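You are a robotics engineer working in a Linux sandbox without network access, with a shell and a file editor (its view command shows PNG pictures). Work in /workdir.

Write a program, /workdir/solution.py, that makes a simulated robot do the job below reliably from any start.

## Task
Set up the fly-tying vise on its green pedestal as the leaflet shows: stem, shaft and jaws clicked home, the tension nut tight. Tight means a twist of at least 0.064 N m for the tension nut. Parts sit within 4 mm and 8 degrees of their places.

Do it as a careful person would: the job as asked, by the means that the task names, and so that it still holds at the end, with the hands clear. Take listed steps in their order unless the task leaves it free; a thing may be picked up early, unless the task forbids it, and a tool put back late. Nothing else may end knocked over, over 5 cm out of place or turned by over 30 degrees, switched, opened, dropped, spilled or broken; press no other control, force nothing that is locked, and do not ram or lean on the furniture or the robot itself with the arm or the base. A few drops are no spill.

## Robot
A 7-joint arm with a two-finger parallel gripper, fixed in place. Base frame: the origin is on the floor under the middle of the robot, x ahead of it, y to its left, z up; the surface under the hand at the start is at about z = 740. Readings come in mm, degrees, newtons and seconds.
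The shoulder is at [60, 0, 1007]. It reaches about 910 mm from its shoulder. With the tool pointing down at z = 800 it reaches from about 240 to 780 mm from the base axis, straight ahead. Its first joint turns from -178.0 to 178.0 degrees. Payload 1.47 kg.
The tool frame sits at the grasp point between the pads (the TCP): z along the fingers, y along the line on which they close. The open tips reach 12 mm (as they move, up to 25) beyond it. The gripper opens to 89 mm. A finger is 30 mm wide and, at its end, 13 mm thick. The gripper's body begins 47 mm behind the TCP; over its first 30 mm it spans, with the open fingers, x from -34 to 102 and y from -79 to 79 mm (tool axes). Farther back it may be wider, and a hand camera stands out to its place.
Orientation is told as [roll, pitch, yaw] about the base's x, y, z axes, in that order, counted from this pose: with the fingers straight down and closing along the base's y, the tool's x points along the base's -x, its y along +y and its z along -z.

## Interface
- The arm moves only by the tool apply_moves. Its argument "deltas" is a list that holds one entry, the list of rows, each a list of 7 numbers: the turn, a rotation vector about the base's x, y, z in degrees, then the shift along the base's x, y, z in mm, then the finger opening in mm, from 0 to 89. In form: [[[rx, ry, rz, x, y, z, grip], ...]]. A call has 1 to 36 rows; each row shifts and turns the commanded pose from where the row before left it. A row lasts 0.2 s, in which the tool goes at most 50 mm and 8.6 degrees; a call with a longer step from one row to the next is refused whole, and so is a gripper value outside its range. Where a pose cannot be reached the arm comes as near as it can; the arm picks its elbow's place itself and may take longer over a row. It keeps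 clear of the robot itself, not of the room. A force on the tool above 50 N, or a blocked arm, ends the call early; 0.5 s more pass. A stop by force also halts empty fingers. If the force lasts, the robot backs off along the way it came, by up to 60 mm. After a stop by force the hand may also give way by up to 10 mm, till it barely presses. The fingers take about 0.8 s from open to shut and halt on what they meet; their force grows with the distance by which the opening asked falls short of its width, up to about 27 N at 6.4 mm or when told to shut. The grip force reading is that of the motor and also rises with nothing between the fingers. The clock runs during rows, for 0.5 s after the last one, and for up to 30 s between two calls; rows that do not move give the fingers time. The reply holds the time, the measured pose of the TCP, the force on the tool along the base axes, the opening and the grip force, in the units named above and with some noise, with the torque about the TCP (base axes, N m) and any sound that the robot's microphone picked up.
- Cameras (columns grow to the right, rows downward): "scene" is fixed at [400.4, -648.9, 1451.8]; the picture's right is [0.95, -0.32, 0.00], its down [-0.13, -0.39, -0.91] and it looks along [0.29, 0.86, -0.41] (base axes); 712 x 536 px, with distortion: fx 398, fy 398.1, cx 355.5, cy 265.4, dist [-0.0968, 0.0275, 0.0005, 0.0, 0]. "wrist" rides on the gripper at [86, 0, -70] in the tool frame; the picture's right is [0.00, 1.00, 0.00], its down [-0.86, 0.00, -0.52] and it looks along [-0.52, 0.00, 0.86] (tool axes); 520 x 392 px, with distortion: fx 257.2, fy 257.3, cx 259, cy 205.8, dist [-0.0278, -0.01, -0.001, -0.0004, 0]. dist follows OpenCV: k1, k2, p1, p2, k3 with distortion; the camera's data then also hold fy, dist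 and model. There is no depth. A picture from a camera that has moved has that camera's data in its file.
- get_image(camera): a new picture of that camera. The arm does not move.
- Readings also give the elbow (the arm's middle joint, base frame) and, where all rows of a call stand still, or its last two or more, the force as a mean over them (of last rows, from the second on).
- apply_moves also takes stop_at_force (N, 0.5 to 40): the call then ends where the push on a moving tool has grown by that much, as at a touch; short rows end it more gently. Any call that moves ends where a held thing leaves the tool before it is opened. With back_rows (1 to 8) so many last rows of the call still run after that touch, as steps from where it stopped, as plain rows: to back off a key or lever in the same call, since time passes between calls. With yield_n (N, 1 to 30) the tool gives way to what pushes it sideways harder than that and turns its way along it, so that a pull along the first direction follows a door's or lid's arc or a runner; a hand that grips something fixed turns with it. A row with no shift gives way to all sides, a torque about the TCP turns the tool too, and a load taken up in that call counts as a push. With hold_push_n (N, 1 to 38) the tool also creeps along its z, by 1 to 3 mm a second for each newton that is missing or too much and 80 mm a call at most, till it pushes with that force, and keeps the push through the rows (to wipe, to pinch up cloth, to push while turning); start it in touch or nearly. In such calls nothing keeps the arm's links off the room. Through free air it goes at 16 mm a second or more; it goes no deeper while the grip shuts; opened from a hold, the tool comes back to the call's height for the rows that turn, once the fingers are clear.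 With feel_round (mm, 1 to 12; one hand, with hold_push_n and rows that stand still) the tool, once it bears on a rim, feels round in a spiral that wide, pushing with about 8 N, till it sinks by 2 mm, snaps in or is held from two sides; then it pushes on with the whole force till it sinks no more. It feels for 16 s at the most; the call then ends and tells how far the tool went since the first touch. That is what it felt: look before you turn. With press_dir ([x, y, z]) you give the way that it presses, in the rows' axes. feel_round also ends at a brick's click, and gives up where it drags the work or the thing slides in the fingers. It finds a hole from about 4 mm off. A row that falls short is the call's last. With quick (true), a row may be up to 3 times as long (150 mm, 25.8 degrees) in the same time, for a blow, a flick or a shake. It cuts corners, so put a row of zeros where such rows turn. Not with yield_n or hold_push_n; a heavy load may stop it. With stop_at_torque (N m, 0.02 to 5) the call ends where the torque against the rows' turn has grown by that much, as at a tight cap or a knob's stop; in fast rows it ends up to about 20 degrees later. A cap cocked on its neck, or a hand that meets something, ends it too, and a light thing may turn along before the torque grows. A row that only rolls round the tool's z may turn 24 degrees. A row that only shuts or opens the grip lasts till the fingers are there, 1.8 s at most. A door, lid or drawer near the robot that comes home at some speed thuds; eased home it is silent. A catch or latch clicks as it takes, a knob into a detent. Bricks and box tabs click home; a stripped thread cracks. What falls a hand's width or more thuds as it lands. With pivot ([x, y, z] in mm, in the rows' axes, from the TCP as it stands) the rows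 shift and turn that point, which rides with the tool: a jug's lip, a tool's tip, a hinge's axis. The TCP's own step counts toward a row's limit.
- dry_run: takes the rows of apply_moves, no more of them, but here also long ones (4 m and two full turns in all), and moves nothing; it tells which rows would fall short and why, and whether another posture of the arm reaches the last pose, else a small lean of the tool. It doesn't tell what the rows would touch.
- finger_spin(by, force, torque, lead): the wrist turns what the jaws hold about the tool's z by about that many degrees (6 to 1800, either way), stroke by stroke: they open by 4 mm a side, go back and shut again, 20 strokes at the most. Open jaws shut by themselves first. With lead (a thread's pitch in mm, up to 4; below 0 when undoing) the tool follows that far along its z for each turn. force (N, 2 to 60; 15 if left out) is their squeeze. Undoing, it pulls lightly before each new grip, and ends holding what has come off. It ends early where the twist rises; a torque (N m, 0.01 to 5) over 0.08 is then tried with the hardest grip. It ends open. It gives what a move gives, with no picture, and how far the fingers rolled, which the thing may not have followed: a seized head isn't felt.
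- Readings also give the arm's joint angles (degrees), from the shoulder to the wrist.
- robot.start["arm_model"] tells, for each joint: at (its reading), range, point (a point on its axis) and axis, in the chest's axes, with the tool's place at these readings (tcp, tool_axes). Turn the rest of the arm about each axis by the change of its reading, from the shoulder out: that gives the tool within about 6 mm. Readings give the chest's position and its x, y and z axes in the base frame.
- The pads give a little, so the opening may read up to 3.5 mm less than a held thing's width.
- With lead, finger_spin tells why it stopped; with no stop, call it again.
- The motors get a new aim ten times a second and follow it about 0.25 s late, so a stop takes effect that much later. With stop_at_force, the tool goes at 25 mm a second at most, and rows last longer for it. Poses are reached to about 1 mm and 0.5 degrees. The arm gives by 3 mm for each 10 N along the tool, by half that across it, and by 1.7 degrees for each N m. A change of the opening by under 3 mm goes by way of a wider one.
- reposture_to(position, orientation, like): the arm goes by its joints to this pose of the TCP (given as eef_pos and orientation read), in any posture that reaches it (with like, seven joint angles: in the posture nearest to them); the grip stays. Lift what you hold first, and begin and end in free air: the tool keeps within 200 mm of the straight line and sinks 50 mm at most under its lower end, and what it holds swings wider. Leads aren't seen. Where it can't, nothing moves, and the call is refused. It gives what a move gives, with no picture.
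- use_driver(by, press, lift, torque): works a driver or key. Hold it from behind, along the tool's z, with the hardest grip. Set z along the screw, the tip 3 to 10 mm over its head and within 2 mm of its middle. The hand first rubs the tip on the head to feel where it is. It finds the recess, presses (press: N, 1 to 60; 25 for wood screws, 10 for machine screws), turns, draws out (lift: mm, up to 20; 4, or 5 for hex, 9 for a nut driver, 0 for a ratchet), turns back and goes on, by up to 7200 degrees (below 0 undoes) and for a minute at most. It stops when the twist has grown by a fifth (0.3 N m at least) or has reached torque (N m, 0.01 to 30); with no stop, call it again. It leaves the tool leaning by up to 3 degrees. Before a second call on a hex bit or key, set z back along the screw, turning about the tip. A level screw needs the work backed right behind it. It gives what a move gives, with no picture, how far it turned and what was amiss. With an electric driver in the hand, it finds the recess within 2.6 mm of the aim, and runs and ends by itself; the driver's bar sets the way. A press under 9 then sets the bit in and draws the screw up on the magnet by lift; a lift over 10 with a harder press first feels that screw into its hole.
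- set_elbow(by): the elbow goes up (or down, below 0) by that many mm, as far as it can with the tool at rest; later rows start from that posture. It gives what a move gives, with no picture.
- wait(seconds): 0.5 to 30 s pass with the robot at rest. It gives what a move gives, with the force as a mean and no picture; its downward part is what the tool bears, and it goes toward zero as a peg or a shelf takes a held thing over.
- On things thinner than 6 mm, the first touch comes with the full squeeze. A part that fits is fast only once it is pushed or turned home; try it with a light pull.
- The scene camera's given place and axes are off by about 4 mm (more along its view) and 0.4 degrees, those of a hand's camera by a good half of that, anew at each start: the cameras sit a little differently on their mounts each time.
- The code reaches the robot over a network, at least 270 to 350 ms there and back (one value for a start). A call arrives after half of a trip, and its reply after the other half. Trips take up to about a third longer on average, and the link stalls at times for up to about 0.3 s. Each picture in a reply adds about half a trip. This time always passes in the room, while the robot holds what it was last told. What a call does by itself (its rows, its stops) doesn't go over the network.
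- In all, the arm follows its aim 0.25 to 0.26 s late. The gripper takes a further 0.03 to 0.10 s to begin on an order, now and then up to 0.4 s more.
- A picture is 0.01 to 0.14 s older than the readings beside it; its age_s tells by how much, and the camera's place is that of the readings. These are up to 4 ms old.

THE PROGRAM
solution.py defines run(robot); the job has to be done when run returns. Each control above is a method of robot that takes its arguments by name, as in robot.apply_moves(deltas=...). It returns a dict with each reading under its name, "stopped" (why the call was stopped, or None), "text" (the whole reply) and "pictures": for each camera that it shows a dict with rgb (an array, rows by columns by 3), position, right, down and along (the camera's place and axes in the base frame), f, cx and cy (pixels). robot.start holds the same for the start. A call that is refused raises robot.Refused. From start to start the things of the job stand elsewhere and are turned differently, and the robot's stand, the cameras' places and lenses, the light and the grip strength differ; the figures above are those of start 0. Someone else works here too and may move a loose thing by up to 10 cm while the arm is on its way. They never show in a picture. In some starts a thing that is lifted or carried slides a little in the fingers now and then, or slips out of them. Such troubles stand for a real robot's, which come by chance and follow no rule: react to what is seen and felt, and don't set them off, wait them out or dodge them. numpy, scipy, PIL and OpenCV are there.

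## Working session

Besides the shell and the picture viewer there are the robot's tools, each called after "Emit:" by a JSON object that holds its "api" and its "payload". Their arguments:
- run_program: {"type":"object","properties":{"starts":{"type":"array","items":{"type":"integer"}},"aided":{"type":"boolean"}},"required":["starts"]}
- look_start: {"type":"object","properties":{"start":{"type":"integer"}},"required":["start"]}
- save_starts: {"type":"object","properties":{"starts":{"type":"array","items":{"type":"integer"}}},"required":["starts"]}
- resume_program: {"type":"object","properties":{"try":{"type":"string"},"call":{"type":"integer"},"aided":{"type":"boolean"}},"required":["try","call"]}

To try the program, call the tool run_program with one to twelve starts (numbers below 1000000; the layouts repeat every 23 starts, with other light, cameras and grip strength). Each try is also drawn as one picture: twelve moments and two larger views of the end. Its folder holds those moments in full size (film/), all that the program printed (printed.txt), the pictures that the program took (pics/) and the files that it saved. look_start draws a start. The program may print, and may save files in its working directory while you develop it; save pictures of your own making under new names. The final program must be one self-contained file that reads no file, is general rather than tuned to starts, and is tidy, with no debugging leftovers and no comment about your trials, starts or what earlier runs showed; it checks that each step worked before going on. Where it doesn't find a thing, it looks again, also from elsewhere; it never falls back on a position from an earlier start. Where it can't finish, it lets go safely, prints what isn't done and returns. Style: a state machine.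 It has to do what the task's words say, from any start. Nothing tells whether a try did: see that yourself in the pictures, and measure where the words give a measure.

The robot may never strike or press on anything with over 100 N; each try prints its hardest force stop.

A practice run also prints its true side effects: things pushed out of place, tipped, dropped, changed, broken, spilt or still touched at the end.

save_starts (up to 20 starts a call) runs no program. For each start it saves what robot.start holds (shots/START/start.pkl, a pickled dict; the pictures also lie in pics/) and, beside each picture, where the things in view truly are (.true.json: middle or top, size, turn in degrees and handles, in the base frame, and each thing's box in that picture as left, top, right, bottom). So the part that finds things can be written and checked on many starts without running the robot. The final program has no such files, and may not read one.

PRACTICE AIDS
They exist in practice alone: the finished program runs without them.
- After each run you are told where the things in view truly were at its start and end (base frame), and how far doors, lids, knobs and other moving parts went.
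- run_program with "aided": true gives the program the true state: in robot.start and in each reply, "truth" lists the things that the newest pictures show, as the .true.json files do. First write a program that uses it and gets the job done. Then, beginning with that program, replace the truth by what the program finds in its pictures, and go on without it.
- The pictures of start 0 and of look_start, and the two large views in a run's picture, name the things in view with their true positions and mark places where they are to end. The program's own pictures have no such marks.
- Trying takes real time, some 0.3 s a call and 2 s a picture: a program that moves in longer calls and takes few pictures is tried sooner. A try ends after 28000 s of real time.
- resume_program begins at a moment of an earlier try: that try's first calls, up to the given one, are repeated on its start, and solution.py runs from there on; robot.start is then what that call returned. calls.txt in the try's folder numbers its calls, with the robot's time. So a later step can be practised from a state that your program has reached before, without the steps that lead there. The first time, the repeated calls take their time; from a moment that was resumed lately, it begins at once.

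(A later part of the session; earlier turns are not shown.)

```bash
cd /workdir; cat src/j_job.py
```

```text
# ---------------------------------------------------------------------------
# The job, as a state machine. Each state is a method that returns the next
# state; a Setback in any of them leads to recover.
# ---------------------------------------------------------------------------

SURVEY = ((375, 12, (-45, -15, 15, 45)), (500, 20, (44, 22, 0, -22, -44)),
          (590, 37, (-42.5, -25.5, -8.5, 8.5, 25.5, 42.5)))      # reach, tilt and bearings of its pictures
SIDE_LEANS = (15, 35, 55)
MOST_VISITS = 14        # to one state for one part
REVIEW = ("stacker funnel", "head", CRADLE, PLATE)      # what later steps may disturb
HOME = 2.5              # a part this near to its place is home
THREAD = 4.7            # the nut's way along the thread
EASING = 3.0            # the hand rises so much as it drags, which takes weight off the pedestal
TIGHT = 0.15            # the twist asked for on the nut, in N m


class Job:
    def __init__(self, robot):
        self.robot, self.arm, self.world = robot, Arm(robot), World()
        self.world.floor = TABLE + 165      # until it is known what stands on the table
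        self.ahead = 0.0                    # the bearing of the table's middle
        self.part = self.transfer = self.grasp = None
        self.held = None                    # the part's pose in the hand
        self.imprint = None                 # how it looked there
        self.hanging = None                 # the way down in the hand's axes, when it was last looked at
        self.unchecked = None               # the part that is thought to be on the vise, until that is seen
        self.exit = None                    # a pose to which the hand can back out
        self.last_seen = {}
        self.to_park, self.avoid, self.drags = [], [], []
        self.parking = self.engaged = self.turned = self.stale = self.reviewing = False
        self.tight = False                  # the nut
        self.to_review = list(REVIEW)
        self.visits, self.setbacks = Counter(), Counter()

    def run(self):
        state = self.find_pedestal
        while state:
            self.visits[state.__name__, self.part] += 1
            if self.visits[state.__name__, self.part] > MOST_VISITS and state != self.give_up:
                state = self.give_up
            try:
                state = state()
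            except (Setback, self.robot.Refused) as setback:
                print(f"{self.part.name if self.part else 'table'}: {setback}")
                state = self.recover

    # Helpers ---------------------------------------------------------------

    @property
    def load(self):
        return None if self.held is None else (self.part.shape, self.held)

    @property
    def fast(self):
        """The parts that have clicked, and the nut once it is tight."""
        return CLICKING[:max(self.arm.clicks, 0)] + (NUT,) * self.tight

    @property
    def loose(self):
        """The parts on the vise that have yet to be made fast."""
        return [part for name, part in PARTS.items()
                if name in (*CLICKING, NUT) and name in self.world.mounted and name not in self.fast]

    def travel(self, joints):
        for stage in self.world.route(self.arm.joints, joints, self.arm.opening, self.load):
            self.arm.jump(stage)
            self.exit = None

    def posture(self, tool, near, loyalty=20.0):
        found = self.world.posture(tool, near, loyalty)
        if not found:
            raise NoWay("a pose is out of reach")
        return found[0]

    def hop(self, tool):
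        """A short move through free air: by the joints, which is the more exact, if they need turn but little."""
        found = self.world.posture(tool, self.arm.joints, 5.0)
        if found and np.abs(found[0] - self.arm.joints).max() < 25:
            self.arm.jump(found[0])
        elif not self.arm.move(tool, 3, 4):
            raise Setback("the hand met something")

    def back_out(self):
        """Leaves a tight spot the way that the hand came. Tells whether it could."""
        way_out, self.exit = self.exit, None
        return way_out is None or self.arm.move(way_out, 5, 5 if self.load else 8)

    def look_from(self, postures):
        pictures = []
        for joints in postures:
            with suppress(NoWay):
                self.travel(joints)
                if not self.load:
                    self.arm.fingers(WIDE_OPEN)
                pictures.append(self.arm.look())
        if not pictures:
            raise Setback("there is no place to look from")
        return pictures

    def look_at(self, name, target, distance, count=3, leans=(0, 28, 50)):
        return self.look_from(self.world.views(target, count, distance, self.arm.joints, (name,), leans, self.load))

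    def look_beside(self, part, at):
        """Pictures of the whole of a part on the vise."""
        return self.look_at(part.name, apply(at, part.shape.middle), 95 + 0.7 * part.shape.radius, 3, SIDE_LEANS)

    def look_down(self, places):
        """Pictures from high above the table, for places given as reach, bearing and tilt."""
        def postures_above():
            for place in places:
                for tool in [shift(up * Z) @ survey_pose(*place) for up in (0, 40, 80, 120)]:
                    found = self.world.posture(tool, self.arm.joints)
                    if found and self.world.room(found[0], WIDE_OPEN, self.load) > 15:
                        yield found[0]
                        break
        return self.look_from(postures_above())

    def measure(self, name, guesses, spread, pictures):
        """The best match of a thing among those near it."""
        shape = PARTS[name].shape if name in PARTS else self.world.shapes[name]
        screens = self.world.screens(apply(guesses[0], shape.middle), (name,), shape.radius + 90)
        return best_fit(shape, guesses, spread, pictures, screens)

    def sight_pedestal(self):
        """Measures the pedestal anew; after a setback from farther off, with the parts that may have swung."""
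        world, at = self.world, self.world.poses["pedestal"]
        swinging = [name for name in (CRADLE, SIGHT_ARM) if name in world.mounted and self.stale]
        distance = 310 if swinging else 230 if "stem" in world.mounted else 150
        pictures = self.look_at("pedestal", apply(at, (10, 0, 25)), distance)
        guesses = []
        for reach, least in ((0, 0.5), (30, 0.38), (110, 0.33)):
            guesses.append(search(PEDESTAL, at, reach, range(-12, 13, 2), pictures, 2 + reach // 100) if reach else at)
            match = self.measure("pedestal", guesses, FLAT, pictures)
            if match.score > least:
                break
        else:
            raise Setback("the pedestal is not where it was")
        world.move("pedestal", match.at)
        self.stale = gap(at, match.at)[0] > 30
        for name in swinging:
            guess = search(PARTS[name].shape, world.poses[name], 0, range(0, 360, 2), pictures)
            match = self.measure(name, [world.poses[name], guess], (0.1, 0.1, 0.1, 0.1, 0.1, 3), pictures)
            if match.score > 0.33:
                world.move(name, match.at)

    def sight_mounted(self, name, target=None):
        """Measures a part on the vise anew: as a whole, or from close by at one place."""
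        world, shape, at = self.world, PARTS[name].shape, self.world.poses[name]
        if name == "stem":
            at = pose(at[:3, 3], frame(at[:3, 2], world.poses["pedestal"][:3, 0]))
        pictures = self.look_beside(PARTS[name], at) if target is None else self.look_at(name, target, 110, 3, SIDE_LEANS)
        guesses = [at, search(shape, at, 6, range(-30, 31, 2) if name in TILLERS else (0,), pictures)]
        match = self.measure(name, guesses, (1.5, 1.5, 1, 1, 1, 0.01) if name == "stem" else (2, 2, 1.5, 3, 3, 4), pictures)
        if match.score < 0.3:
            raise Setback(f"the {name} is not where it was")
        world.move(name, match.at)

    def sight_held(self):
        """A picture in the hand's own frame."""
        picture = self.arm.look()
        picture.carrier, picture.opening = np.eye(4), self.arm.opening + 3
        return picture

    def take_imprint(self, picture):
        shape, pivot = self.part.shape, apply(inverse(self.held), 15 * Z)
        seen = fit(shape, self.held, (0.7, 0.3, 0.01, 0.5, 1, 0.5), [picture], schedule=FINE, pivot=pivot)
        self.imprint, self.hanging = Imprint(shape, seen.at, picture), -self.arm.tool[2, :3]

    def slid(self):
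        """Tells whether the part has slid in the fingers, and notes by how much. One
        picture tells little of depth, so it is taken to slide a way that it has hung."""
        if self.arm.opening < 0.6 * self.grasp.width:
            raise Setback("it slipped out of the fingers")
        picture = self.sight_held()
        ways = [unit(way * (1, 0, 1)) for way in (self.hanging, -self.arm.tool[2, :3])]
        step = min(40 / self.part.shape.radius, 3)
        motions = [(shift(length * way) @ turn(Y, k * step, 15 * Z), 0.004 * abs(k) + 0.003 * abs(length))
                   for way in ways for length in np.arange(-3, 12, 0.6) for k in range(-8, 9)]
        share, motion = max(((self.imprint.agreement(motion, picture) - doubt, motion) for motion, doubt in motions),
                            key=lambda pair: pair[0])
        if share < self.imprint.agreement(np.eye(4), picture) + 0.12:
            return False
        self.held = motion @ self.held
        askew = self.part.spare is not None and abs(self.held[2, 2]) < np.cos(np.radians(5))
        self.grasp = replace(self.grasp, tool=inverse(self.held), fitting=self.grasp.fitting and not askew)
        self.take_imprint(picture)
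        return True

    def suppose(self, at):
        """Takes the part to be on the vise, no longer in the hand."""
        self.world.mount(self.part.name, at)
        self.held, self.unchecked, self.engaged = None, self.part, False

    def short_of(self, distance):
        """The tool's pose with the part so far short of its goal."""
        return shift(-distance * self.transfer.way) @ self.transfer.goal @ inverse(self.held)

    def left(self):
        """How far the held part still has to go."""
        return (self.transfer.goal - self.arm.tool @ self.held)[:3, 3] @ self.transfer.way

    def press(self, force, end):
        """Pushes the held part until it is so near to its goal, or comes no farther."""
        before = np.inf
        while end + 0.5 < (left := self.left()) < before - 0.7:
            self.arm.push(self.transfer.way, force, left - end)
            before = left

    def close_on(self, tool, width):
        """Goes from a pose behind the tool's pose to that pose, and grasps."""
        arm = self.arm
        self.exit = arm.aim
        tips = apply(tool, box_corners(hand_boxes(arm.grip)[:4]).reshape(-1, 3))
        slack = (tips[:, 2] - self.world.level(tips)).min()
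        if slack > 2.5:
            arm.move(tool, 3, 4)
        elif arm.move(tool @ shift(0, 0, -5), 3, 4):
            arm.move(shift(-(slack + 2) * Z) @ tool, 0.7, 2)
        miss = (inverse(tool) @ arm.tool)[:3, 3]
        self.world.misses.append(finger_tips(tool, width))
        if miss[2] < -2.5:
            raise Setback("the fingers met something on their way")
        arm.fingers(0)
        if not max(width - 4, 0.6 * width) < arm.opening < width + 2:
            raise Setback(f"the fingers closed to {arm.opening:.1f} mm instead of {width:.1f}")
        self.world.misses.pop()
        return miss * (1, 0, 1)

    def pinch_pose(self, poses, opening, near):
        """Of the tool poses the one that is best reached from straight behind, and the posture there."""
        options = [(found, tool) for tool in poses if (found := pick_posture(self.world, tool, opening, np.zeros(3)))]
        if not options:
            raise Setback("the hand has no room")
        (_, joints), tool = min(options, key=lambda pair: pair[0][0] + abs(pair[0][1][6] - near[6]) / 1000)
        return tool, joints

    # States: getting to know the table -------------------------------------

    def find_pedestal(self):
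        pictures = [Picture(shot) for shot in self.robot.start["pictures"].values()]
        start = bearing(self.arm.tool[:3, 3] - SHOULDER)
        for side in (0, -35, 35, -70):
            contrast, at = max((Overview([picture], 2500).green_patch() for picture in pictures),
                               key=lambda pair: pair[0])
            if contrast > 0.42:
                self.ahead = bearing(at[:3, 3] - SHOULDER)
                return self.survey
            pictures = self.look_down([(500, start + side, 25)])
        raise Setback("the pedestal is not to be seen")

    def survey(self):
        world, pictures = self.world, []
        first = world.cloth is None
        for _ in range(2):
            offset = RANDOM.uniform(-11, 11) if pictures or not first else 0
            way = 1 if wrap(bearing(self.arm.tool[:3, 3] - SHOULDER) - self.ahead) < 0 else -1
            pictures += self.look_down([(max(reach + 3 * offset, 375), self.ahead + way * side + offset, tilt)
                                        for reach, tilt, sides in SURVEY for side in sides])
            take_stock(world, pictures, first)
            if all(name in world.poses for name in PARTS) or not first:
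                break
        self.stale = True
        return self.calibrate if first else self.choose

    def calibrate(self):
        """Corrects the camera's mount, and with it the pedestal's pose, in close pictures."""
        world, at = self.world, self.world.poses["pedestal"]
        pictures = self.look_at("pedestal", apply(at, (10, 0, 25)), 150, 4)
        pictures += self.look_at("pedestal", apply(at, SOCKET), 105)
        screens, fits = world.screens(at[:3, 3], ("pedestal",)), []
        for mount in (self.arm.mount.copy(), CAMERA_MOUNT):
            self.arm.mount[:] = mount
            fits.append((fit(PEDESTAL, at, FLAT, pictures, screens, ROUGH + FINE, True), self.arm.mount.copy()))
        match, self.arm.mount[:] = max(fits, key=lambda pair: pair[0].score)
        if match.score < 0.42:
            self.arm.mount[:], world.cloth = CAMERA_MOUNT, None
            raise Setback("the pedestal is not where it was")
        world.move("pedestal", match.at)
        self.stale = False
        return self.choose

    # States: one part -------------------------------------------------------

    def choose(self):
        pending = [part for part in PARTS.values() if part.name not in self.world.mounted]
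        if self.loose and not self.load:
            self.unchecked = self.loose[0]
        if self.unchecked:
            self.part, self.parking = self.unchecked, False
            return self.check
        if not pending:
            self.part = None
            return self.inspect
        if not self.load:
            self.parking = bool(self.to_park)
            self.part = PARTS[self.to_park[0]] if self.parking else pending[0]
< truncated lines 297-343 >
..."
        world, part = self.world, self.part
        choice = [self.grasp] if self.load else grasps(part)
        if self.load and (self.loose or (self.setbacks[part] % 3 == 2 and part.name != PLATE)):
            self.parking = True
        self.transfer = None if self.parking else plan_fitting(world, part, choice)
        if not self.transfer and not self.load:
            if not can_take(world, part):
                return self.clear_away(blocker(world, part, can_take, apply(world.poses[part.name], part.mark)))
            if not self.parking and not can_place(world, part):
                return self.clear_away(blocker(world, part, can_place, world.goal(part)[0][:3, 3]))
        if not self.transfer:
            self.parking = True
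            self.transfer = plan_parking(world, part, choice, [world.poses["pedestal"]] + self.avoid)
        if not self.transfer:
            raise Setback("there is no place to lay it")
        self.grasp = self.transfer.grasp
        return self.carry if self.load else self.take

    def clear_away(self, name):
        if not name or name in self.to_park:
            raise Setback("the hand has no room for it")
        self.to_park.insert(0, name)
        return self.choose

    def take(self):
        arm, world, part, transfer = self.arm, self.world, self.part, self.transfer
        arm.fingers(min(arm.grip, self.grasp.width + FINGER_PLAY))
        self.travel(transfer.above)
        arm.fingers(self.grasp.width + FINGER_PLAY)
        glance = self.measure(part.name, [transfer.at], (1, 1, 1, 1, 1, 1), [arm.look()])
        if glance.score < 0.2 and self.visits["take", part] != 3:
            world.drop(part.name)
            return self.hunt
        miss = self.close_on(transfer.at @ self.grasp.tool, self.grasp.width)
        pull = world.pull(part.name)
        self.held = shift(-miss) @ inverse(self.grasp.tool)
        world.drop(part.name), world.handled.add(part.name)
        self.take_imprint(self.sight_held())
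        self.exit = shift(pull + LIFT * Z) @ arm.aim
        if (pull.any() and not arm.move(shift(pull) @ arm.aim, 2, 8)) or not arm.move(self.exit, 3, 8):
            self.last_seen[part.name], self.held = arm.tool[:3, 3], None
            raise Setback("it does not come free")
        return self.carry

    def carry(self):
        transfer = self.transfer
        self.travel(self.posture(self.short_of(transfer.depth + 30), transfer.before))
        if self.slid():
            return self.plan
        self.exit = self.arm.aim
        if self.parking:
            return self.lay_down
        if self.part.name == PLATE:
            return self.slot_in
        self.hop(self.short_of(transfer.depth + 4.5))
        return self.put_on

    def lay_down(self):
        self.arm.move(self.short_of(self.transfer.short or -3), 1.5, 3)
        if self.left() > self.transfer.short + 6:
            raise Setback("it met something on its way down")
        return self.let_go

    def put_on(self):
        """Pushes the part along its way. Where it sticks, the hand feels round for the way."""
        arm, part, way = self.arm, self.part, self.transfer.way
        end, slack = (THREAD, 1.4) if part.name == NUT else (self.transfer.short, HOME)
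        force, clicks = 4 if way[2] < -0.5 else 3, arm.clicks
        self.engaged, self.unchecked = True, None
        for radius in (2.5, 4, 4, 5, 0):
            self.press(force, end)
            if self.left() < -2 * HOME:
                raise Setback("it went past its place")
            if arm.clicks < clicks:
                raise Setback("it pushed another part loose")
            if self.left() < end + slack or arm.clicks > clicks:
                break
            if not radius:
                raise Setback(f"it sticks {self.left():.1f} mm short of its place")
            arm.push(way, force, 8, feel_round=radius)
        if part.name in CLICKING:
            for harder in (1, 1.5, 2, 2.5):
                if arm.clicks == clicks:
                    arm.push(way, force * harder, 6)
            if arm.clicks == clicks:
                arm.push(-way, 2.5, 6)
                if self.left() > HOME + 1:
                    raise Setback("it does not click")
            arm.clicks = CLICKING.index(part.name) + 1
        return self.tighten if part.name == NUT else self.let_go

    def slot_in(self):
        """Lowers the plate into its clip, which would swing along if the hand felt round. Seen edge-on,
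        the plate may have slid unnoticed; so it is in once it goes well below where the clip's rim was felt."""
        arm, way, rim = self.arm, self.transfer.way, self.part.depth
        self.engaged, self.unchecked = True, None
        for aside in (0, 0.9, -0.9, 3.4, 0, -1.8, 1.8):
            self.hop(self.short_of(rim + 10) @ shift(aside * Y))
            self.press(4, self.transfer.short)
            left = self.left()
            if left < -2 * HOME:
                raise Setback("it went past its place")
            if left < rim - 5:
                return self.let_go
            rim = max(rim, left)
            arm.move(shift(-(self.part.depth + 6) * way) @ arm.aim, 2, 5)
        raise Setback("it does not go into its clip")

    def tighten(self):
        arm, goal, way = self.arm, self.transfer.goal, self.transfer.way
        depth = self.held
        self.suppose(arm.tool @ self.held)
        for _ in range(7):
            self.tight = arm.spin(540, TIGHT)
            if self.tight or NUT not in [part.name for part in self.loose[:1]]:
                break
            self.hop(shift(goal[:3, 3] - way * ((goal - arm.tool @ depth)[:3, 3] @ way)) @ pose(
                axes=frame(way, arm.tool[:3, 0])) @ shift(-depth[:3, 3]))
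        self.exit = arm.aim @ shift(0, 0, -LIFT)
        self.back_out()
        return self.choose

    def let_go(self):
        arm, world, part = self.arm, self.world, self.part
        if self.parking:
            world.put(part.name, part.shape, self.transfer.goal)
            self.held, self.to_park = None, [name for name in self.to_park if name != part.name]
        else:
            if part.name not in CLICKING:
                arm.push(self.transfer.way, 1, 0)
            self.suppose(arm.tool @ self.held)
        self.exit = arm.aim @ shift(0, 0, -LIFT)
        arm.fingers(self.grasp.width + FINGER_PLAY)
        self.back_out()
        return self.choose

    def check(self):
        """Looks whether the part sits in its place."""
        world, part, pictures = self.world, self.part, []
        self.sight_pedestal()
        if part.base in TILLERS:
            self.sight_mounted(part.base)
        goal, way = world.goal(part)
        for swings in ((0,), range(0, 360, 3) if part.base == "stem" and part.spins == 1 else (0,)):
            pictures += self.look_beside(part, goal)
            line = scattered([goal @ turn(Z, angle) for angle in swings],
                             -np.outer(np.arange(0, part.depth + 8, 1.5), way))
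            guesses = [goal, line[rate(part.shape, line, pictures, 1.5).argmax()]]
            guesses.append(polish(part.shape, guesses[1], (1, 1, 2, 3, 3, 4), pictures)[0])
            match = self.measure(part.name, guesses, (2, 2, 3, 3, 3, 4), pictures)
            if match.score > 0.36:
                break
        if part.name == CUP:
            match.at = by_mouth(match.at, pictures)
        offset = goal[:3, 3] - match.at[:3, 3]
        left, tilt = offset @ way, angle_between(match.at[:3, 2], goal[:3, 2])
        if match.score < 0.27 or norm(offset - left * way) > 4 or tilt > 12:
            self.last_seen[part.name], self.unchecked = goal[:3, 3], None
            self.tight &= part.name != NUT
            world.drop(part.name)
            if match.score > 0.27:
                world.put(part.name, part.shape, match.at)
            raise Setback("it is not on the vise")
        world.mount(part.name, match.at)
        if left > HOME * (1 + self.reviewing) and part.name not in self.fast:
            return self.press_down if part.base == "stem" and part.name != "head" else self.regrip
        if part in self.loose:
            return self.regrip
        self.unchecked = part if part.name in TILLERS else None
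        return self.straighten if self.unchecked else self.choose

    def regrip(self):
        """Takes hold again of a part that is on its way but not home."""
        world, part = self.world, self.part
        self.transfer = transfer = plan_fitting(world.without(part.name), part, grasps(part))
        if not transfer:
            raise Setback("the hand has no room for it")
        self.grasp = grasp = transfer.grasp
        tool = shift((world.poses[part.name] - transfer.goal)[:3, 3]) @ transfer.goal @ grasp.tool
        self.arm.fingers(grasp.width + FINGER_PLAY)
        self.travel(self.posture(tool @ shift(0, 0, -LIFT), transfer.before))
        self.held = shift(-self.close_on(tool, grasp.width)) @ inverse(grasp.tool)
        self.take_imprint(self.sight_held())
        world.drop(part.name)
        self.exit = self.short_of(part.depth + 30)
        return self.put_on

    def press_down(self):
        """Pushes a ring down the stem with the finger tips."""
        arm, world, part = self.arm, self.world, self.part
        goal, way = world.goal(part)
        top = part.shape.bounds[0, 1, 2] + tip_reach(11.5)
        left = (goal - world.poses[part.name])[:3, 3] @ way
        tools = [goal @ pose((0, 0, top + left + 10), frame(-Z, heading(side))) for side in range(0, 360, 45)]
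        tool, above = self.pinch_pose(tools, 14, arm.joints)
        arm.fingers(14 + FINGER_PLAY)
        self.travel(above)
        self.exit = arm.aim
        if arm.move(tool, 3, 4):
            arm.fingers(11.5)
            arm.move(shift((left + 12) * way) @ tool, 1.5, 5)
            arm.fingers(20)
        self.back_out()
        return self.check

    def straighten(self):
        """Turns a part that swings about the stem to its place."""
        arm, world, part = self.arm, self.world, self.part
        name = SIGHT_ARM if part.name == PLATE else part.name
        swing = wrap(bearing(world.poses["pedestal"][:3, 0]) - bearing(world.poses[name][:3, 0]))
        if abs(swing) < 1 + 0.2 * self.visits["straighten", part]:
            self.unchecked = None
            return self.choose
        at, (spot, width) = world.poses[part.name], TILLERS[part.name]
        level = pose(apply(at, spot) + tip_reach(width) * Z, frame(Z, at[:3, 0]))
        tool, above = self.pinch_pose([level @ pose(axes=frame(-Z, side)) for side in (X, -X)], width, arm.joints)
        arm.fingers(width + FINGER_PLAY)
        self.travel(above)
        self.exit = arm.aim
        if arm.move(tool, 3, 3):
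            arm.fingers(width + 0.5)
            count = int(abs(swing) / 6) + 1
            for share in np.arange(1, count + 1) / count:
                if not arm.move(turn(Z, swing * share, world.poses["stem"][:3, 3]) @ tool, 3, 5):
                    break
            world.move(name, arm.tool @ inverse(tool) @ world.poses[name])
            self.exit = arm.aim @ shift(0, 0, -LIFT)
            arm.fingers(width + FINGER_PLAY)
        self.back_out()
        self.sight_mounted(name)
        return self.straighten

    # States: the pedestal ---------------------------------------------------

    def turn_pedestal(self):
        """Plans the pedestal's turn, and which parts have to be laid elsewhere."""
        world = self.world
        while self.stale:
            self.sight_pedestal()
        self.drags, self.to_park = plan_drags(world) if self.visits["drag", self.part] < 10 else ([], [])
        self.avoid = [at for _, at in self.drags]
        if not self.drags:
            self.turned = True
            loose = [name for name in PARTS if not world.in_holder(name)]
            self.to_park = list(awkward_parts(world, world.poses["pedestal"], loose))
        return self.choose if self.to_park or self.turned else self.drag

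    def drag(self):
        arm, world, handle = self.arm, self.world, self.drags[0][0]
        stops = [at for _, at in takewhile(lambda step: step[0] is handle, self.drags[:4])]
        start = world.poses["pedestal"]
        tools = [start @ tool for tool in handle.tools() if reachable(world, start @ tool, [stops[-1] @ tool])]
        tool, above = self.pinch_pose(tools, handle.width, arm.joints)
        arm.fingers(handle.width + FINGER_PLAY)
        self.travel(above)
        self.stale = True
        tool = tool @ shift(self.close_on(tool, handle.width) * Z)
        for at in stops:
            moved = arm.move(shift(EASING * Z) @ at @ inverse(start) @ tool, 3, 30)
            self.exit = arm.aim @ shift(0, 0, -LIFT - 15)
            if not moved:
                raise Setback("the pedestal does not slide")
            world.move("pedestal", at)
        arm.fingers(handle.width + 14)
        self.back_out()
        return self.turn_pedestal

    # States: setbacks and the end -------------------------------------------

    def recover(self):
        arm, world = self.arm, self.world
        self.setbacks[self.part] += 1
        arm.rest()
        if self.load and arm.opening < 0.6 * self.grasp.width:
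            self.last_seen[self.part.name], self.held = arm.tool[:3, 3], None
            if self.engaged:
                self.suppose(self.transfer.goal)
        if not self.load and arm.grip == 0:
            arm.fingers(arm.opening + FINGER_PLAY)
        if not self.back_out() and self.engaged:
            return self.let_go
        self.engaged, self.stale = False, True
        if world.cloth is None:
            return self.survey if "pedestal" in world.poses else self.find_pedestal
        return self.survey if self.setbacks[self.part] % 3 == 0 and not self.load else self.choose

    def inspect(self):
        """Has the parts checked again that later steps may have disturbed."""
        if not self.to_review:
            return self.finish
        self.unchecked, self.reviewing = PARTS[self.to_review.pop(0)], True
        return self.choose

    def give_up(self):
        """Lays down what the hand holds."""
        with suppress(Setback, self.robot.Refused):
            self.back_out()
            if self.load:
                self.parking = True
                self.transfer = plan_parking(self.world, self.part, [self.grasp], [self.world.poses["pedestal"]])
                if self.transfer:
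                    self.travel(self.transfer.before)
                    self.lay_down()
                    self.let_go()
        return self.finish

    def finish(self):
        with suppress(Setback, self.robot.Refused):
            self.look_down([(400, self.ahead, 0)])
        undone = [name for name, part in PARTS.items() if name not in self.world.mounted or part is self.unchecked]
        print(f"Not done: {', '.join(undone)}." if undone else "The vise is set up.")
        return None


def run(robot):
    Job(robot).run()
```

```bash
cd /workdir; sed -n 294,346p src/j_job.py; cat src/i_drag.py; cat dev/hook.py
```

```text
        if not self.load:
            self.parking = bool(self.to_park)
            self.part = PARTS[self.to_park[0]] if self.parking else pending[0]
            if not self.parking and self.part.name == "stem" and not self.turned:
                return self.turn_pedestal
        return self.aim

    def aim(self):
        """Measures the thing onto which the part goes, where it first meets it."""
        world, part = self.world, self.part
        while self.stale:
            self.sight_pedestal()
        if part.base != "pedestal" and part.base in world.mounted and not self.parking:
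            goal, way = world.goal(part)
            cloud = apply(world.poses[part.base], world.shapes[part.base].cloud)
            entry = cloud[np.linalg.norm(cloud - goal[:3, 3] + part.depth * way, axis=1).argmin()]
            self.sight_mounted(part.base, entry + 10 * way)
        return self.plan if self.load else self.find

    def find(self):
        world, part = self.world, self.part
        if part.name not in world.poses:
            return self.hunt
        middle = apply(world.poses[part.name], part.shape.middle)
        match = close_match(part, world, self.look_at(part.name, middle, 95 + 0.7 * part.shape.radius))
        self.last_seen[part.name] = middle
        if match.score < 0.36 - 0.01 * self.visits["find", part]:
            if match.score < 0.24:
                world.blanks.append((part.name, apply(world.poses[part.name], part.mark)))
            world.drop(part.name)
            return self.hunt
        world.put(part.name, part.shape, match.at)
        return self.find if norm(apply(match.at, part.shape.middle) - middle) > 15 else self.plan

    def hunt(self):
        """Looks round the place where the part was last seen; now and then also on the vise."""
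        world, name = self.world, self.part.name
        if name in self.last_seen:
            spot = vec(*self.last_seen.pop(name)[:2], TABLE + 10)
            pictures = self.look_at(name, spot, 215 + self.part.shape.radius, 5, (0, 15, 30))
            find_parts([name], pictures, world, CELLS[np.linalg.norm(CELLS - spot, axis=2) < 190], True)
        if name in world.poses:
            return self.find
        if name in world.handled and not self.parking and self.visits["hunt", self.part] % 3 == 2:
            self.suppose(world.goal(self.part)[0])
            return self.check
        return self.survey

    def plan(self):
        """Plans to put the part on; else to lay it, or a part that is in the way, elsewhere."""
        world, part = self.world, self.part
        choice = [self.grasp] if self.load else grasps(part)
        if self.load and (self.loose or (self.setbacks[part] % 3 == 2 and part.name != PLATE)):
# ---------------------------------------------------------------------------
# Planning how to slide the pedestal so that the hand can reach both ends of
# the shaft. It is too heavy to lift; pulled sideways at a handle, it swings
# about a point on the far side of its middle.
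# ---------------------------------------------------------------------------


@dataclass(eq=False)
class Handle:
    spot: np.ndarray        # where the finger tips go
    across: np.ndarray
    width: float

    @property
    def outward(self):
        return unit(self.spot * (1, 1, 0))

    def swing(self, angle):
        return turn(Z, angle, -105 * self.outward)

    def tools(self):
        return [pose(self.spot + tip_reach(self.width) * Z, frame(-Z, side * np.cross(self.across, Z)))
                for side in (1, -1)]


AT_SOCKET = Handle(vec(*SOCKET[:2], 19), Y, 21.8)
AT_RING = Handle(vec(*RING[:2], 17.4), unit(np.cross(Z, RING)), 25.6)
DRAGS = ([(handle, handle.swing(angle)) for handle in (AT_SOCKET, AT_RING) for angle in (6, -6)]
         + [(AT_SOCKET, shift(step * AT_SOCKET.outward)) for step in (12, -12)])


@cache
def level_strain(reach, angle):
    """The strain of a level hand at the shaft's nut end, with the pedestal so
    far from the shoulder and turned so far from its line."""
    pedestal = shift(SHOULDER[0] + reach, 0, TABLE) @ turn(Z, angle)
    found = [reachable(World(), tool, [tool @ shift(0, 0, -60)]) for side in (Z, -Z)
             for tool in [pedestal @ pose(AXLE + 50 * X, frame(-X, side))]]
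    return min([each[0] for each in found if each] + [99])


def well_turned(at, tolerance):
    line = (at[:3, 3] - SHOULDER)[:2]
    angle = abs(wrap(bearing(at[:3, 0]) - bearing(line)))
    return norm(apply(at, AXLE + 300 * X)[:2] - MAST) > 220 and all(
        level_strain(15 * round(norm(line) / 15), 3 * round((angle + off) / 3)) < 1.5 for off in (-tolerance, tolerance))


def awkward_parts(world, at, names):
    """Those of the named parts that could not be put on with the pedestal there, or a little nearer to them."""
    world = world.copy()
    world.move("pedestal", at)
    for part in PARTS.values():
        if part.name not in world.mounted:
            if part.name in names and part.name in world.poses:
                nearer = world.copy()
                nearer.move("pedestal", shift(12 * unit((world.poses[part.name] - at)[:3, 3] * (1, 1, 0))) @ at)
                if not all(plan_fitting(each, part, grasps(part), np.inf) for each in (nearer, world)):
                    yield part.name
            world.mount(part.name, at @ part.goal)


def plan_drags(world):
    """The least dragging that turns the pedestal well and leaves the holders
    in reach: the steps as (handle, pose after it), and the parts in the way."""
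    start = world.poses["pedestal"]
    loose = [name for name in PARTS if name in world.poses and name not in world.mounted and not world.in_holder(name)]
    held = [name for name in HOLDERS if world.in_holder(name)]
    fixed = world.copy()
    for name in loose:
        fixed.drop(name)
    clouds = [np.vstack([fixed.cloud(("pedestal", *world.mounted)), world.border])]
    clouds += [apply(world.poses[name], world.shapes[name].cloud) for name in loose]
    owners = np.repeat(np.arange(len(clouds)), [len(cloud) for cloud in clouds])
    points = np.vstack(clouds)
    keep = np.unique(np.c_[np.round(points / (6, 6, 30)), owners], axis=0, return_index=True)[1]
    keep = keep[np.linalg.norm(points[keep] - start[:3, 3], axis=1) < 420]
    points, owners = points[keep], owners[keep]

    def clearances(at, handle):
        local = apply(inverse(at), points)
        beside = np.linalg.norm(np.maximum(np.abs(local[:, :2]) - PEDESTAL_SIZE[:2] / 2, 0), axis=1)
        hand = np.linalg.norm(local[:, :2] - handle.spot[:2], axis=1) - 80
        return np.where(local[:, 2] > 70, hand, beside)

    queue, visited, refused = [(0.0, 0, start, [], frozenset())], set(), []
    while queue and len(visited) < 40000 and len(refused) < 15:
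        cost, _, at, steps, touched = heapq.heappop(queue)
        if well_turned(at, 12 if steps else 6) and not any(
                np.less(gap(at, other), (25, 10)).all() for other, _ in refused):
            plan = steps, [loose[owner - 1] for owner in touched]
            if not any(awkward_parts(fixed, at, held)):
                return plan
            refused.append((at, plan))
        for handle, motion in DRAGS:
            there = at @ motion
            key = (*np.round(there[:2, 3] / 8), round(bearing(there[:3, 0]) / 3), handle)
            if key in visited:
                continue
            visited.add(key)
            distances, before = clearances(there, handle), clearances(at, handle)
            room = distances[owners == 0].min(initial=99)
            if room >= min(12, before[owners == 0].min(initial=99) + 0.5):
                now = touched | set(owners[(distances < 14) & (owners > 0)])
                more = 1 + 3 * (not steps or steps[-1][0] is not handle) + 10 * len(now - touched) + max(0, 22 - room) / 6
                heapq.heappush(queue, (cost + more, len(visited), there, steps + [(handle, there)], now))
    return refused[0][1] if refused else ([], [])
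import pickle, time, os, traceback, sys
np.set_printoptions(suppress=True,linewidth=200,precision=2)
TN={'red spool':'thread spool','yellow spool':'thread spool','stacker cup':'stacker cup','stacker funnel':'stacker funnel','stem':'vise stem','stop collar':'stop collar','bobbin cradle':'bobbin cradle','spacer sleeve':'spacer sleeve','sight arm':'sight plate arm','sight plate':'sight plate','head':'vise head','shaft':'rotary shaft','washer':'friction washer','crank':'crank handle','tension nut':'tension nut','jaws':'vise jaw','pedestal':'vise pedestal'}
def L(*a):
    with open('log.txt','a') as f: print(*a,file=f)
def fmt(at): return '%s r%s'%(at[:3,3].round(1),rotvec(at).round(1))
def extra(reply):
    keys=('time_s','eef_pos','orientation','contact_force','moment','opening','gripper_force','joint angles','elbow','chest','mean force','joints allow','stops so far')
    return ' | '.join(l[:200] for l in reply['text'].split('\n') if l.strip() and not l.startswith(keys))
DRAW=[]
def snap(tag,shape,at,pictures,screens=(),S=300):
    ims=[]
    for p in pictures[:4]:
        _,uv,_=visible_edges(shape,at,p,screens)
        allv=p.project(apply(at,shape.cloud))[0]; allv=np.clip(allv,0,p.size)
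        c=(allv.max(0)+allv.min(0))/2; k=S/((allv.max(0)-allv.min(0)).max()+60)
        M=np.array([[-k,0,S/2+k*c[0]],[0,-k,S/2+k*c[1]]]); im=cv2.warpAffine(p.rgb[:,:,::-1].copy(),M,(S,S),flags=cv2.INTER_CUBIC)
        im=(255*(im/255.)**.7).astype(np.uint8)
        for u in uv@M[:,:2].T+M[:,2]: cv2.circle(im,(int(u[0]*8),int(u[1]*8)),5,(0,255,0),-1,cv2.LINE_AA,3)
        cv2.putText(im,'%d %s'%(R.n,tag),(3,14),0,.45,(0,255,255),1); ims.append(im)
    cv2.imwrite('f%04d_%s.jpg'%(R.n,tag.replace(' ','_')),np.hstack(ims),[1,88])
class Recorder:
    def __init__(s,robot,n):
        s.r=robot; s.start=robot.start; s.Refused=robot.Refused; s.n=n; s.last=[]; s.t=0
        if n: s.start=s.wait(seconds=.5)
    def __getattr__(s,name):
        def call(**k):
            try: d=getattr(s.r,name)(**k)
            except s.r.Refused as e: L('  ',s.n,name,'REFUSED',e,{x:np.round(y,1) for x,y in k.items() if x!='deltas'}); raise
            s.n+=1
            if d.get('truth'): s.last=d['truth']
            if name!='get_image':
                s.t=d['time_s']; e=extra(d)
                a={x:y for x,y in k.items() if x not in('deltas','press_dir')}
                if 'deltas' in k: a['sum']=np.array(k['deltas'][0])[:,3:6].sum(0).round(1).tolist(); a['n']=len(k['deltas'][0]); a['grip']=round(k['deltas'][0][-1][6],1)
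                if name=='reposture_to':
                    a=''; er=np.abs(forward(vec(*d['joint angles']))[1]-forward(k['like'])[1]).max()
                    if er>12: e+=' ELBOW %.0f %s'%(er,np.round(k['like']))
                    if norm(vec(*d['contact_force']))>3.5: e+=' FORCE'
                if J.held is not None and J.transfer and not J.parking and name!='reposture_to':
                    axes=Rotation.from_euler("xyz",d["orientation"],degrees=True).as_matrix()@TOOL_DOWN
                    o=(J.transfer.goal-blend(forward(vec(*d['joint angles']))[0],pose(d['eef_pos'],axes),.2)@J.held)[:3,3]; l=o@J.transfer.way
                    e='left %.1f side %s '%(l,(o-l*J.transfer.way).round(1))+e
                L('  ',s.n,name[:5],str(a).replace("'",''),'t',d['time_s'],d['eef_pos'],'F',d['contact_force'],'op',d['opening'],e)
            return d
        return call
def truth(name,at):
    if name not in TN or not R.last: return ''
    c=apply(at,(PARTS[name].shape if name in PARTS else PEDESTAL).middle); T=[t for t in R.last if t['name']==TN[name]]
    if not T: return 'no truth'
    t=min(T,key=lambda t:norm(c-t['centre'])); return 'err %s'%(c-t['centre']).round(1)
def dump(tag,pictures,**more):
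    pickle.dump(([{k:v for k,v in q.__dict__.items() if k in('focal','centre','size','rgb','carrier','mount','opening')} for q in pictures],freeze(J),more),open('p%04d_%s.pkl'%(R.n,tag.replace(' ','_')),'wb'))
def freeze(J):
    w=J.world
    d={k:v for k,v in J.__dict__.items() if k in('ahead','last_seen','to_park','avoid','parking','turned','stale','tight','to_review','reviewing')}; d['unchecked']=J.unchecked and J.unchecked.name
    return d,{k:v for k,v in w.__dict__.items() if k not in('shapes','cache')},J.arm.mount,J.arm.clicks
def thaw(J,z):
    d,wd,mount,J.arm.clicks=z; J.tight=NUT in d.pop('fast',()); J.__dict__.update(d); J.unchecked=PARTS.get(d.get('unchecked')); J.world.__dict__.update(wd); J.arm.mount[:]=mount
    J.world.shapes={n:PARTS[n].shape if n in PARTS else {**BOARDS,'pedestal':PEDESTAL,'leaflet':LEAFLET}[n] for n in J.world.poses}
_measure=Job.measure
def measure(s,name,guesses,spread,pictures):
    m=_measure(s,name,guesses,spread,pictures); shape=PARTS[name].shape if name in PARTS else s.world.shapes[name]
    rel=''
    if name in PARTS and STATE[0]!='take': g=s.world.poses['pedestal']; rel='rel %s r%s'%(((inverse(g)@m.at)[:3,3]-PARTS[name].goal[:3,3]).round(1),rotvec(inverse(g)@m.at@inverse(PARTS[name].goal)).round(1))
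    L(' measure',name,'%.2f'%m.score,'moved',(m.at-guesses[0])[:3,3].round(1),rotvec(m.at@inverse(guesses[0])).round(1),rel,truth(name,m.at),len(pictures))
    if name!='pedestal' or m.score<.5: snap(STATE[0]+' '+name,shape,m.at,pictures,s.world.screens(apply(m.at,shape.middle),(name,)))
    if m.score<.36 and STATE[0]!='take': dump(STATE[0]+' '+name,pictures,guesses=guesses)
    return m
Job.measure=measure
_close=close_match
def close_match(part,world,pictures):
    m=_close(part,world,pictures); g=world.poses[part.name]
    L(' close',part.name,'%.2f'%m.score,fmt(m.at),'moved',(apply(m.at,part.shape.middle)-apply(g,part.shape.middle)).round(1),'tilt %.0f'%angle_between(m.at[:3,2],Z),truth(part.name,m.at),len(pictures))
    snap('find '+part.name,part.shape,m.at,pictures,world.screens(apply(m.at,part.shape.middle),(part.name,)))
    if m.score<.45 or part.name==CUP: dump('find '+part.name,pictures)
    return m
_imp=Job.take_imprint
def take_imprint(s,picture):
    _imp(s,picture); s.ref=picture
Job.take_imprint=take_imprint
_slid=Job.slid
def slid(s):
    old,ref,imp,hang=s.held,s.ref,s.imprint,s.hanging; P=[]; sh=s.sight_held
    s.sight_held=lambda:(P.append(sh()),P[0])[1]
    try: r=_slid(s)
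    finally: del s.sight_held
    T=[t for t in R.last if t['name']==TN[s.part.name]]; c=apply(s.arm.tool@s.held,s.part.shape.middle)
    tr=(s.arm.tool[:3,:3].T@(min(T,key=lambda t:norm(c-t['centre']))['centre']-c)).round(1) if T else ''
    mo=s.held@inverse(old); same=imp.agreement(np.eye(4),P[0])
    L(' slid',r,'true',tr,'%.2f'%same,*(('-> %.2f'%imp.agreement(mo,P[0]),(apply(mo,15*Z)-15*Z).round(1),rotvec(mo).round(1)) if r else ()))
    snap('held '+s.part.name,s.part.shape,s.held,[ref]+P)
    if r or same<.5: dump('held '+s.part.name,[ref]+P,old=old,hang=hang,tool=s.arm.tool)
    return r
Job.slid=slid
_stock=take_stock
def take_stock(world,pictures,calibrate):
    if not calibrate or len(pictures)>16: dump('survey',pictures)
    _stock(world,pictures,calibrate); L(' stock',len(pictures),'missing',[n for n in PARTS if n not in world.poses],'leaflet' in world.poses)
_parts=find_parts
def find_parts(names,pictures,world,cells,any_way_up):
    if STATE[0]=='hunt': dump('hunt',pictures,cells=cells,names=names)
    _parts(names,pictures,world,cells,any_way_up)
    if STATE[0]=='hunt': L(' hunt',names,[fmt(world.poses[n]) for n in names if n in world.poses])
STATE=['']
def wrap_state(name):
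    f=getattr(Job,name)
    def g(s):
        STATE[0]=name; c=time.process_time()
        if name in('choose','turn_pedestal') and s.held is None: pickle.dump(freeze(s),open('ck%04d.pkl'%R.n,'wb'))
        L('>',R.n,name,s.part and s.part.name,'cpu %.0f'%c)
        if name=='choose' and STOP and (STOP in s.world.mounted or STOP=='turned' and s.turned) and not s.unchecked: raise SystemExit
        try: r=f(s)
        except Setback as e: L('! SETBACK',R.n,name,s.part and s.part.name,e); raise
        if name=='calibrate': L(' mount',fmt(inverse(CAMERA_MOUNT)@s.arm.mount),'ped',fmt(s.world.poses['pedestal']),truth('pedestal',s.world.poses['pedestal']))
        if name=='plan' and s.transfer: T=s.transfer; L(' plan','park' if s.parking else 'fit','g%.1f c%.1f'%(T.grasp.cost,T.cost),'lean %.0f/%.0f'%(angle_between((T.at@T.grasp.tool)[:3,2],-Z) if T.at is not None else -1,angle_between((T.goal@T.grasp.tool)[:3,2],-Z)),'short',T.short,'w',T.grasp.width,fmt(T.grasp.tool),'%.0fs'%(time.process_time()-c))
        if name=='turn_pedestal': L(' drags',''.join('S' if h is AT_SOCKET else 'R' for h,_ in s.drags),'park',s.to_park,'%.0fs'%(time.process_time()-c))
        return r
    g.__name__=name; setattr(Job,name,g)
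for name in 'find_pedestal survey calibrate choose aim find hunt plan take carry lay_down put_on slot_in tighten let_go check regrip press_down straighten turn_pedestal drag recover inspect give_up finish'.split(): wrap_state(name)
RESUME=None; STOP=None
def run(robot):
    global R,J
    J=Job.__new__(Job); J.held=None
    R=Recorder(robot,int(RESUME[-8:-4]) if RESUME else 0); J.__init__(R); t=time.time()
    if RESUME:
        thaw(J,pickle.load(open(RESUME,'rb'))); J.find_pedestal=J.choose
    try: J.run()
    except SystemExit: pass
    except Exception: L(traceback.format_exc()); print(traceback.format_exc()[-900:])
    print('calls',R.n,'t %.0f cpu %.0f real %.0f'%(R.t,time.process_time(),time.time()-t))
```

Emit:
{"api": "resume_program", "payload": {"try": "042_start7", "call": 233, "aided": true}}

```text
start 7: the program ran to its end; ended at 468 s after 39 calls; force stops 0; side effects: none; picture: runs/045_start7/film.png
truly, at the start (base frame, mm): vise pedestal middle [305.0, 267.0, 759.0], turned -139.0 degrees; thread spool middle [58.0, 387.0, 754.0], turned -151.0 degrees; thread spool middle [-6.0, 526.0, 754.0], turned 159.0 degrees; stacker cup middle [736.0, 287.0, 756.0], turned 131.0 degrees; stacker funnel middle [382.0, 149.0, 758.0], turned 180.0 degrees; stop collar middle [155.0, 293.0, 745.0], turned -93.0 degrees; bobbin cradle middle [480.0, 374.0, 784.0], turned 167.0 degrees; spacer sleeve middle [292.0, 635.0, 748.0], turned -69.0 degrees; sight plate arm middle [296.0, 459.0, 759.0], turned -102.0 degrees; sight plate middle [248.0, 573.0, 779.0], turned -45.0 degrees; vise head middle [591.0, 187.0, 769.0], turned -128.0 degrees; friction washer middle [484.0, 22.0, 754.0], turned -150.0 degrees; crank handle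 middle [478.0, -57.0, 746.0], turned 44.0 degrees; vise stem middle [188.0, 619.0, 824.0], turned -45.0 degrees; rotary shaft middle [694.0, 108.0, 770.0], turned -128.0 degrees; tension nut middle [556.0, 57.0, 761.0], turned -38.0 degrees
truly, at the end (base frame, mm): vise pedestal middle [378.0, 254.0, 759.0], turned -90.0 degrees; thread spool middle [344.0, 275.0, 770.0], turned -138.0 degrees; thread spool middle [345.0, 236.0, 770.0], turned 166.0 degrees; stacker cup middle [346.0, 316.0, 772.0], turned -149.0 degrees; stacker funnel middle [346.0, 316.0, 782.0], turned -92.0 degrees; stop collar middle [155.0, 293.0, 745.0], turned -93.0 degrees; bobbin cradle middle [480.0, 374.0, 784.0], turned 167.0 degrees; spacer sleeve middle [292.0, 635.0, 748.0], turned -69.0 degrees; sight plate arm middle [296.0, 459.0, 759.0], turned -102.0 degrees; sight plate middle [248.0, 573.0, 779.0], turned -45.0 degrees; crank handle middle [478.0, -57.0, 746.0], turned 44.0 degrees; vise stem middle [188.0, 619.0, 824.0], turned -45.0 degrees; tension nut middle [556.0, 57.0, 761.0], turned -38.0 degrees; head parts board middle [608.0, 67.0, 764.0], turned -38.0 degrees; stem parts board middle [187.0, 484.0, 754.0], turned -45.0 degrees; leaflet middle [623.0, 576.0, 873.0], turned -46.0 degrees
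calls 272 t 467 cpu 14 real 130
```

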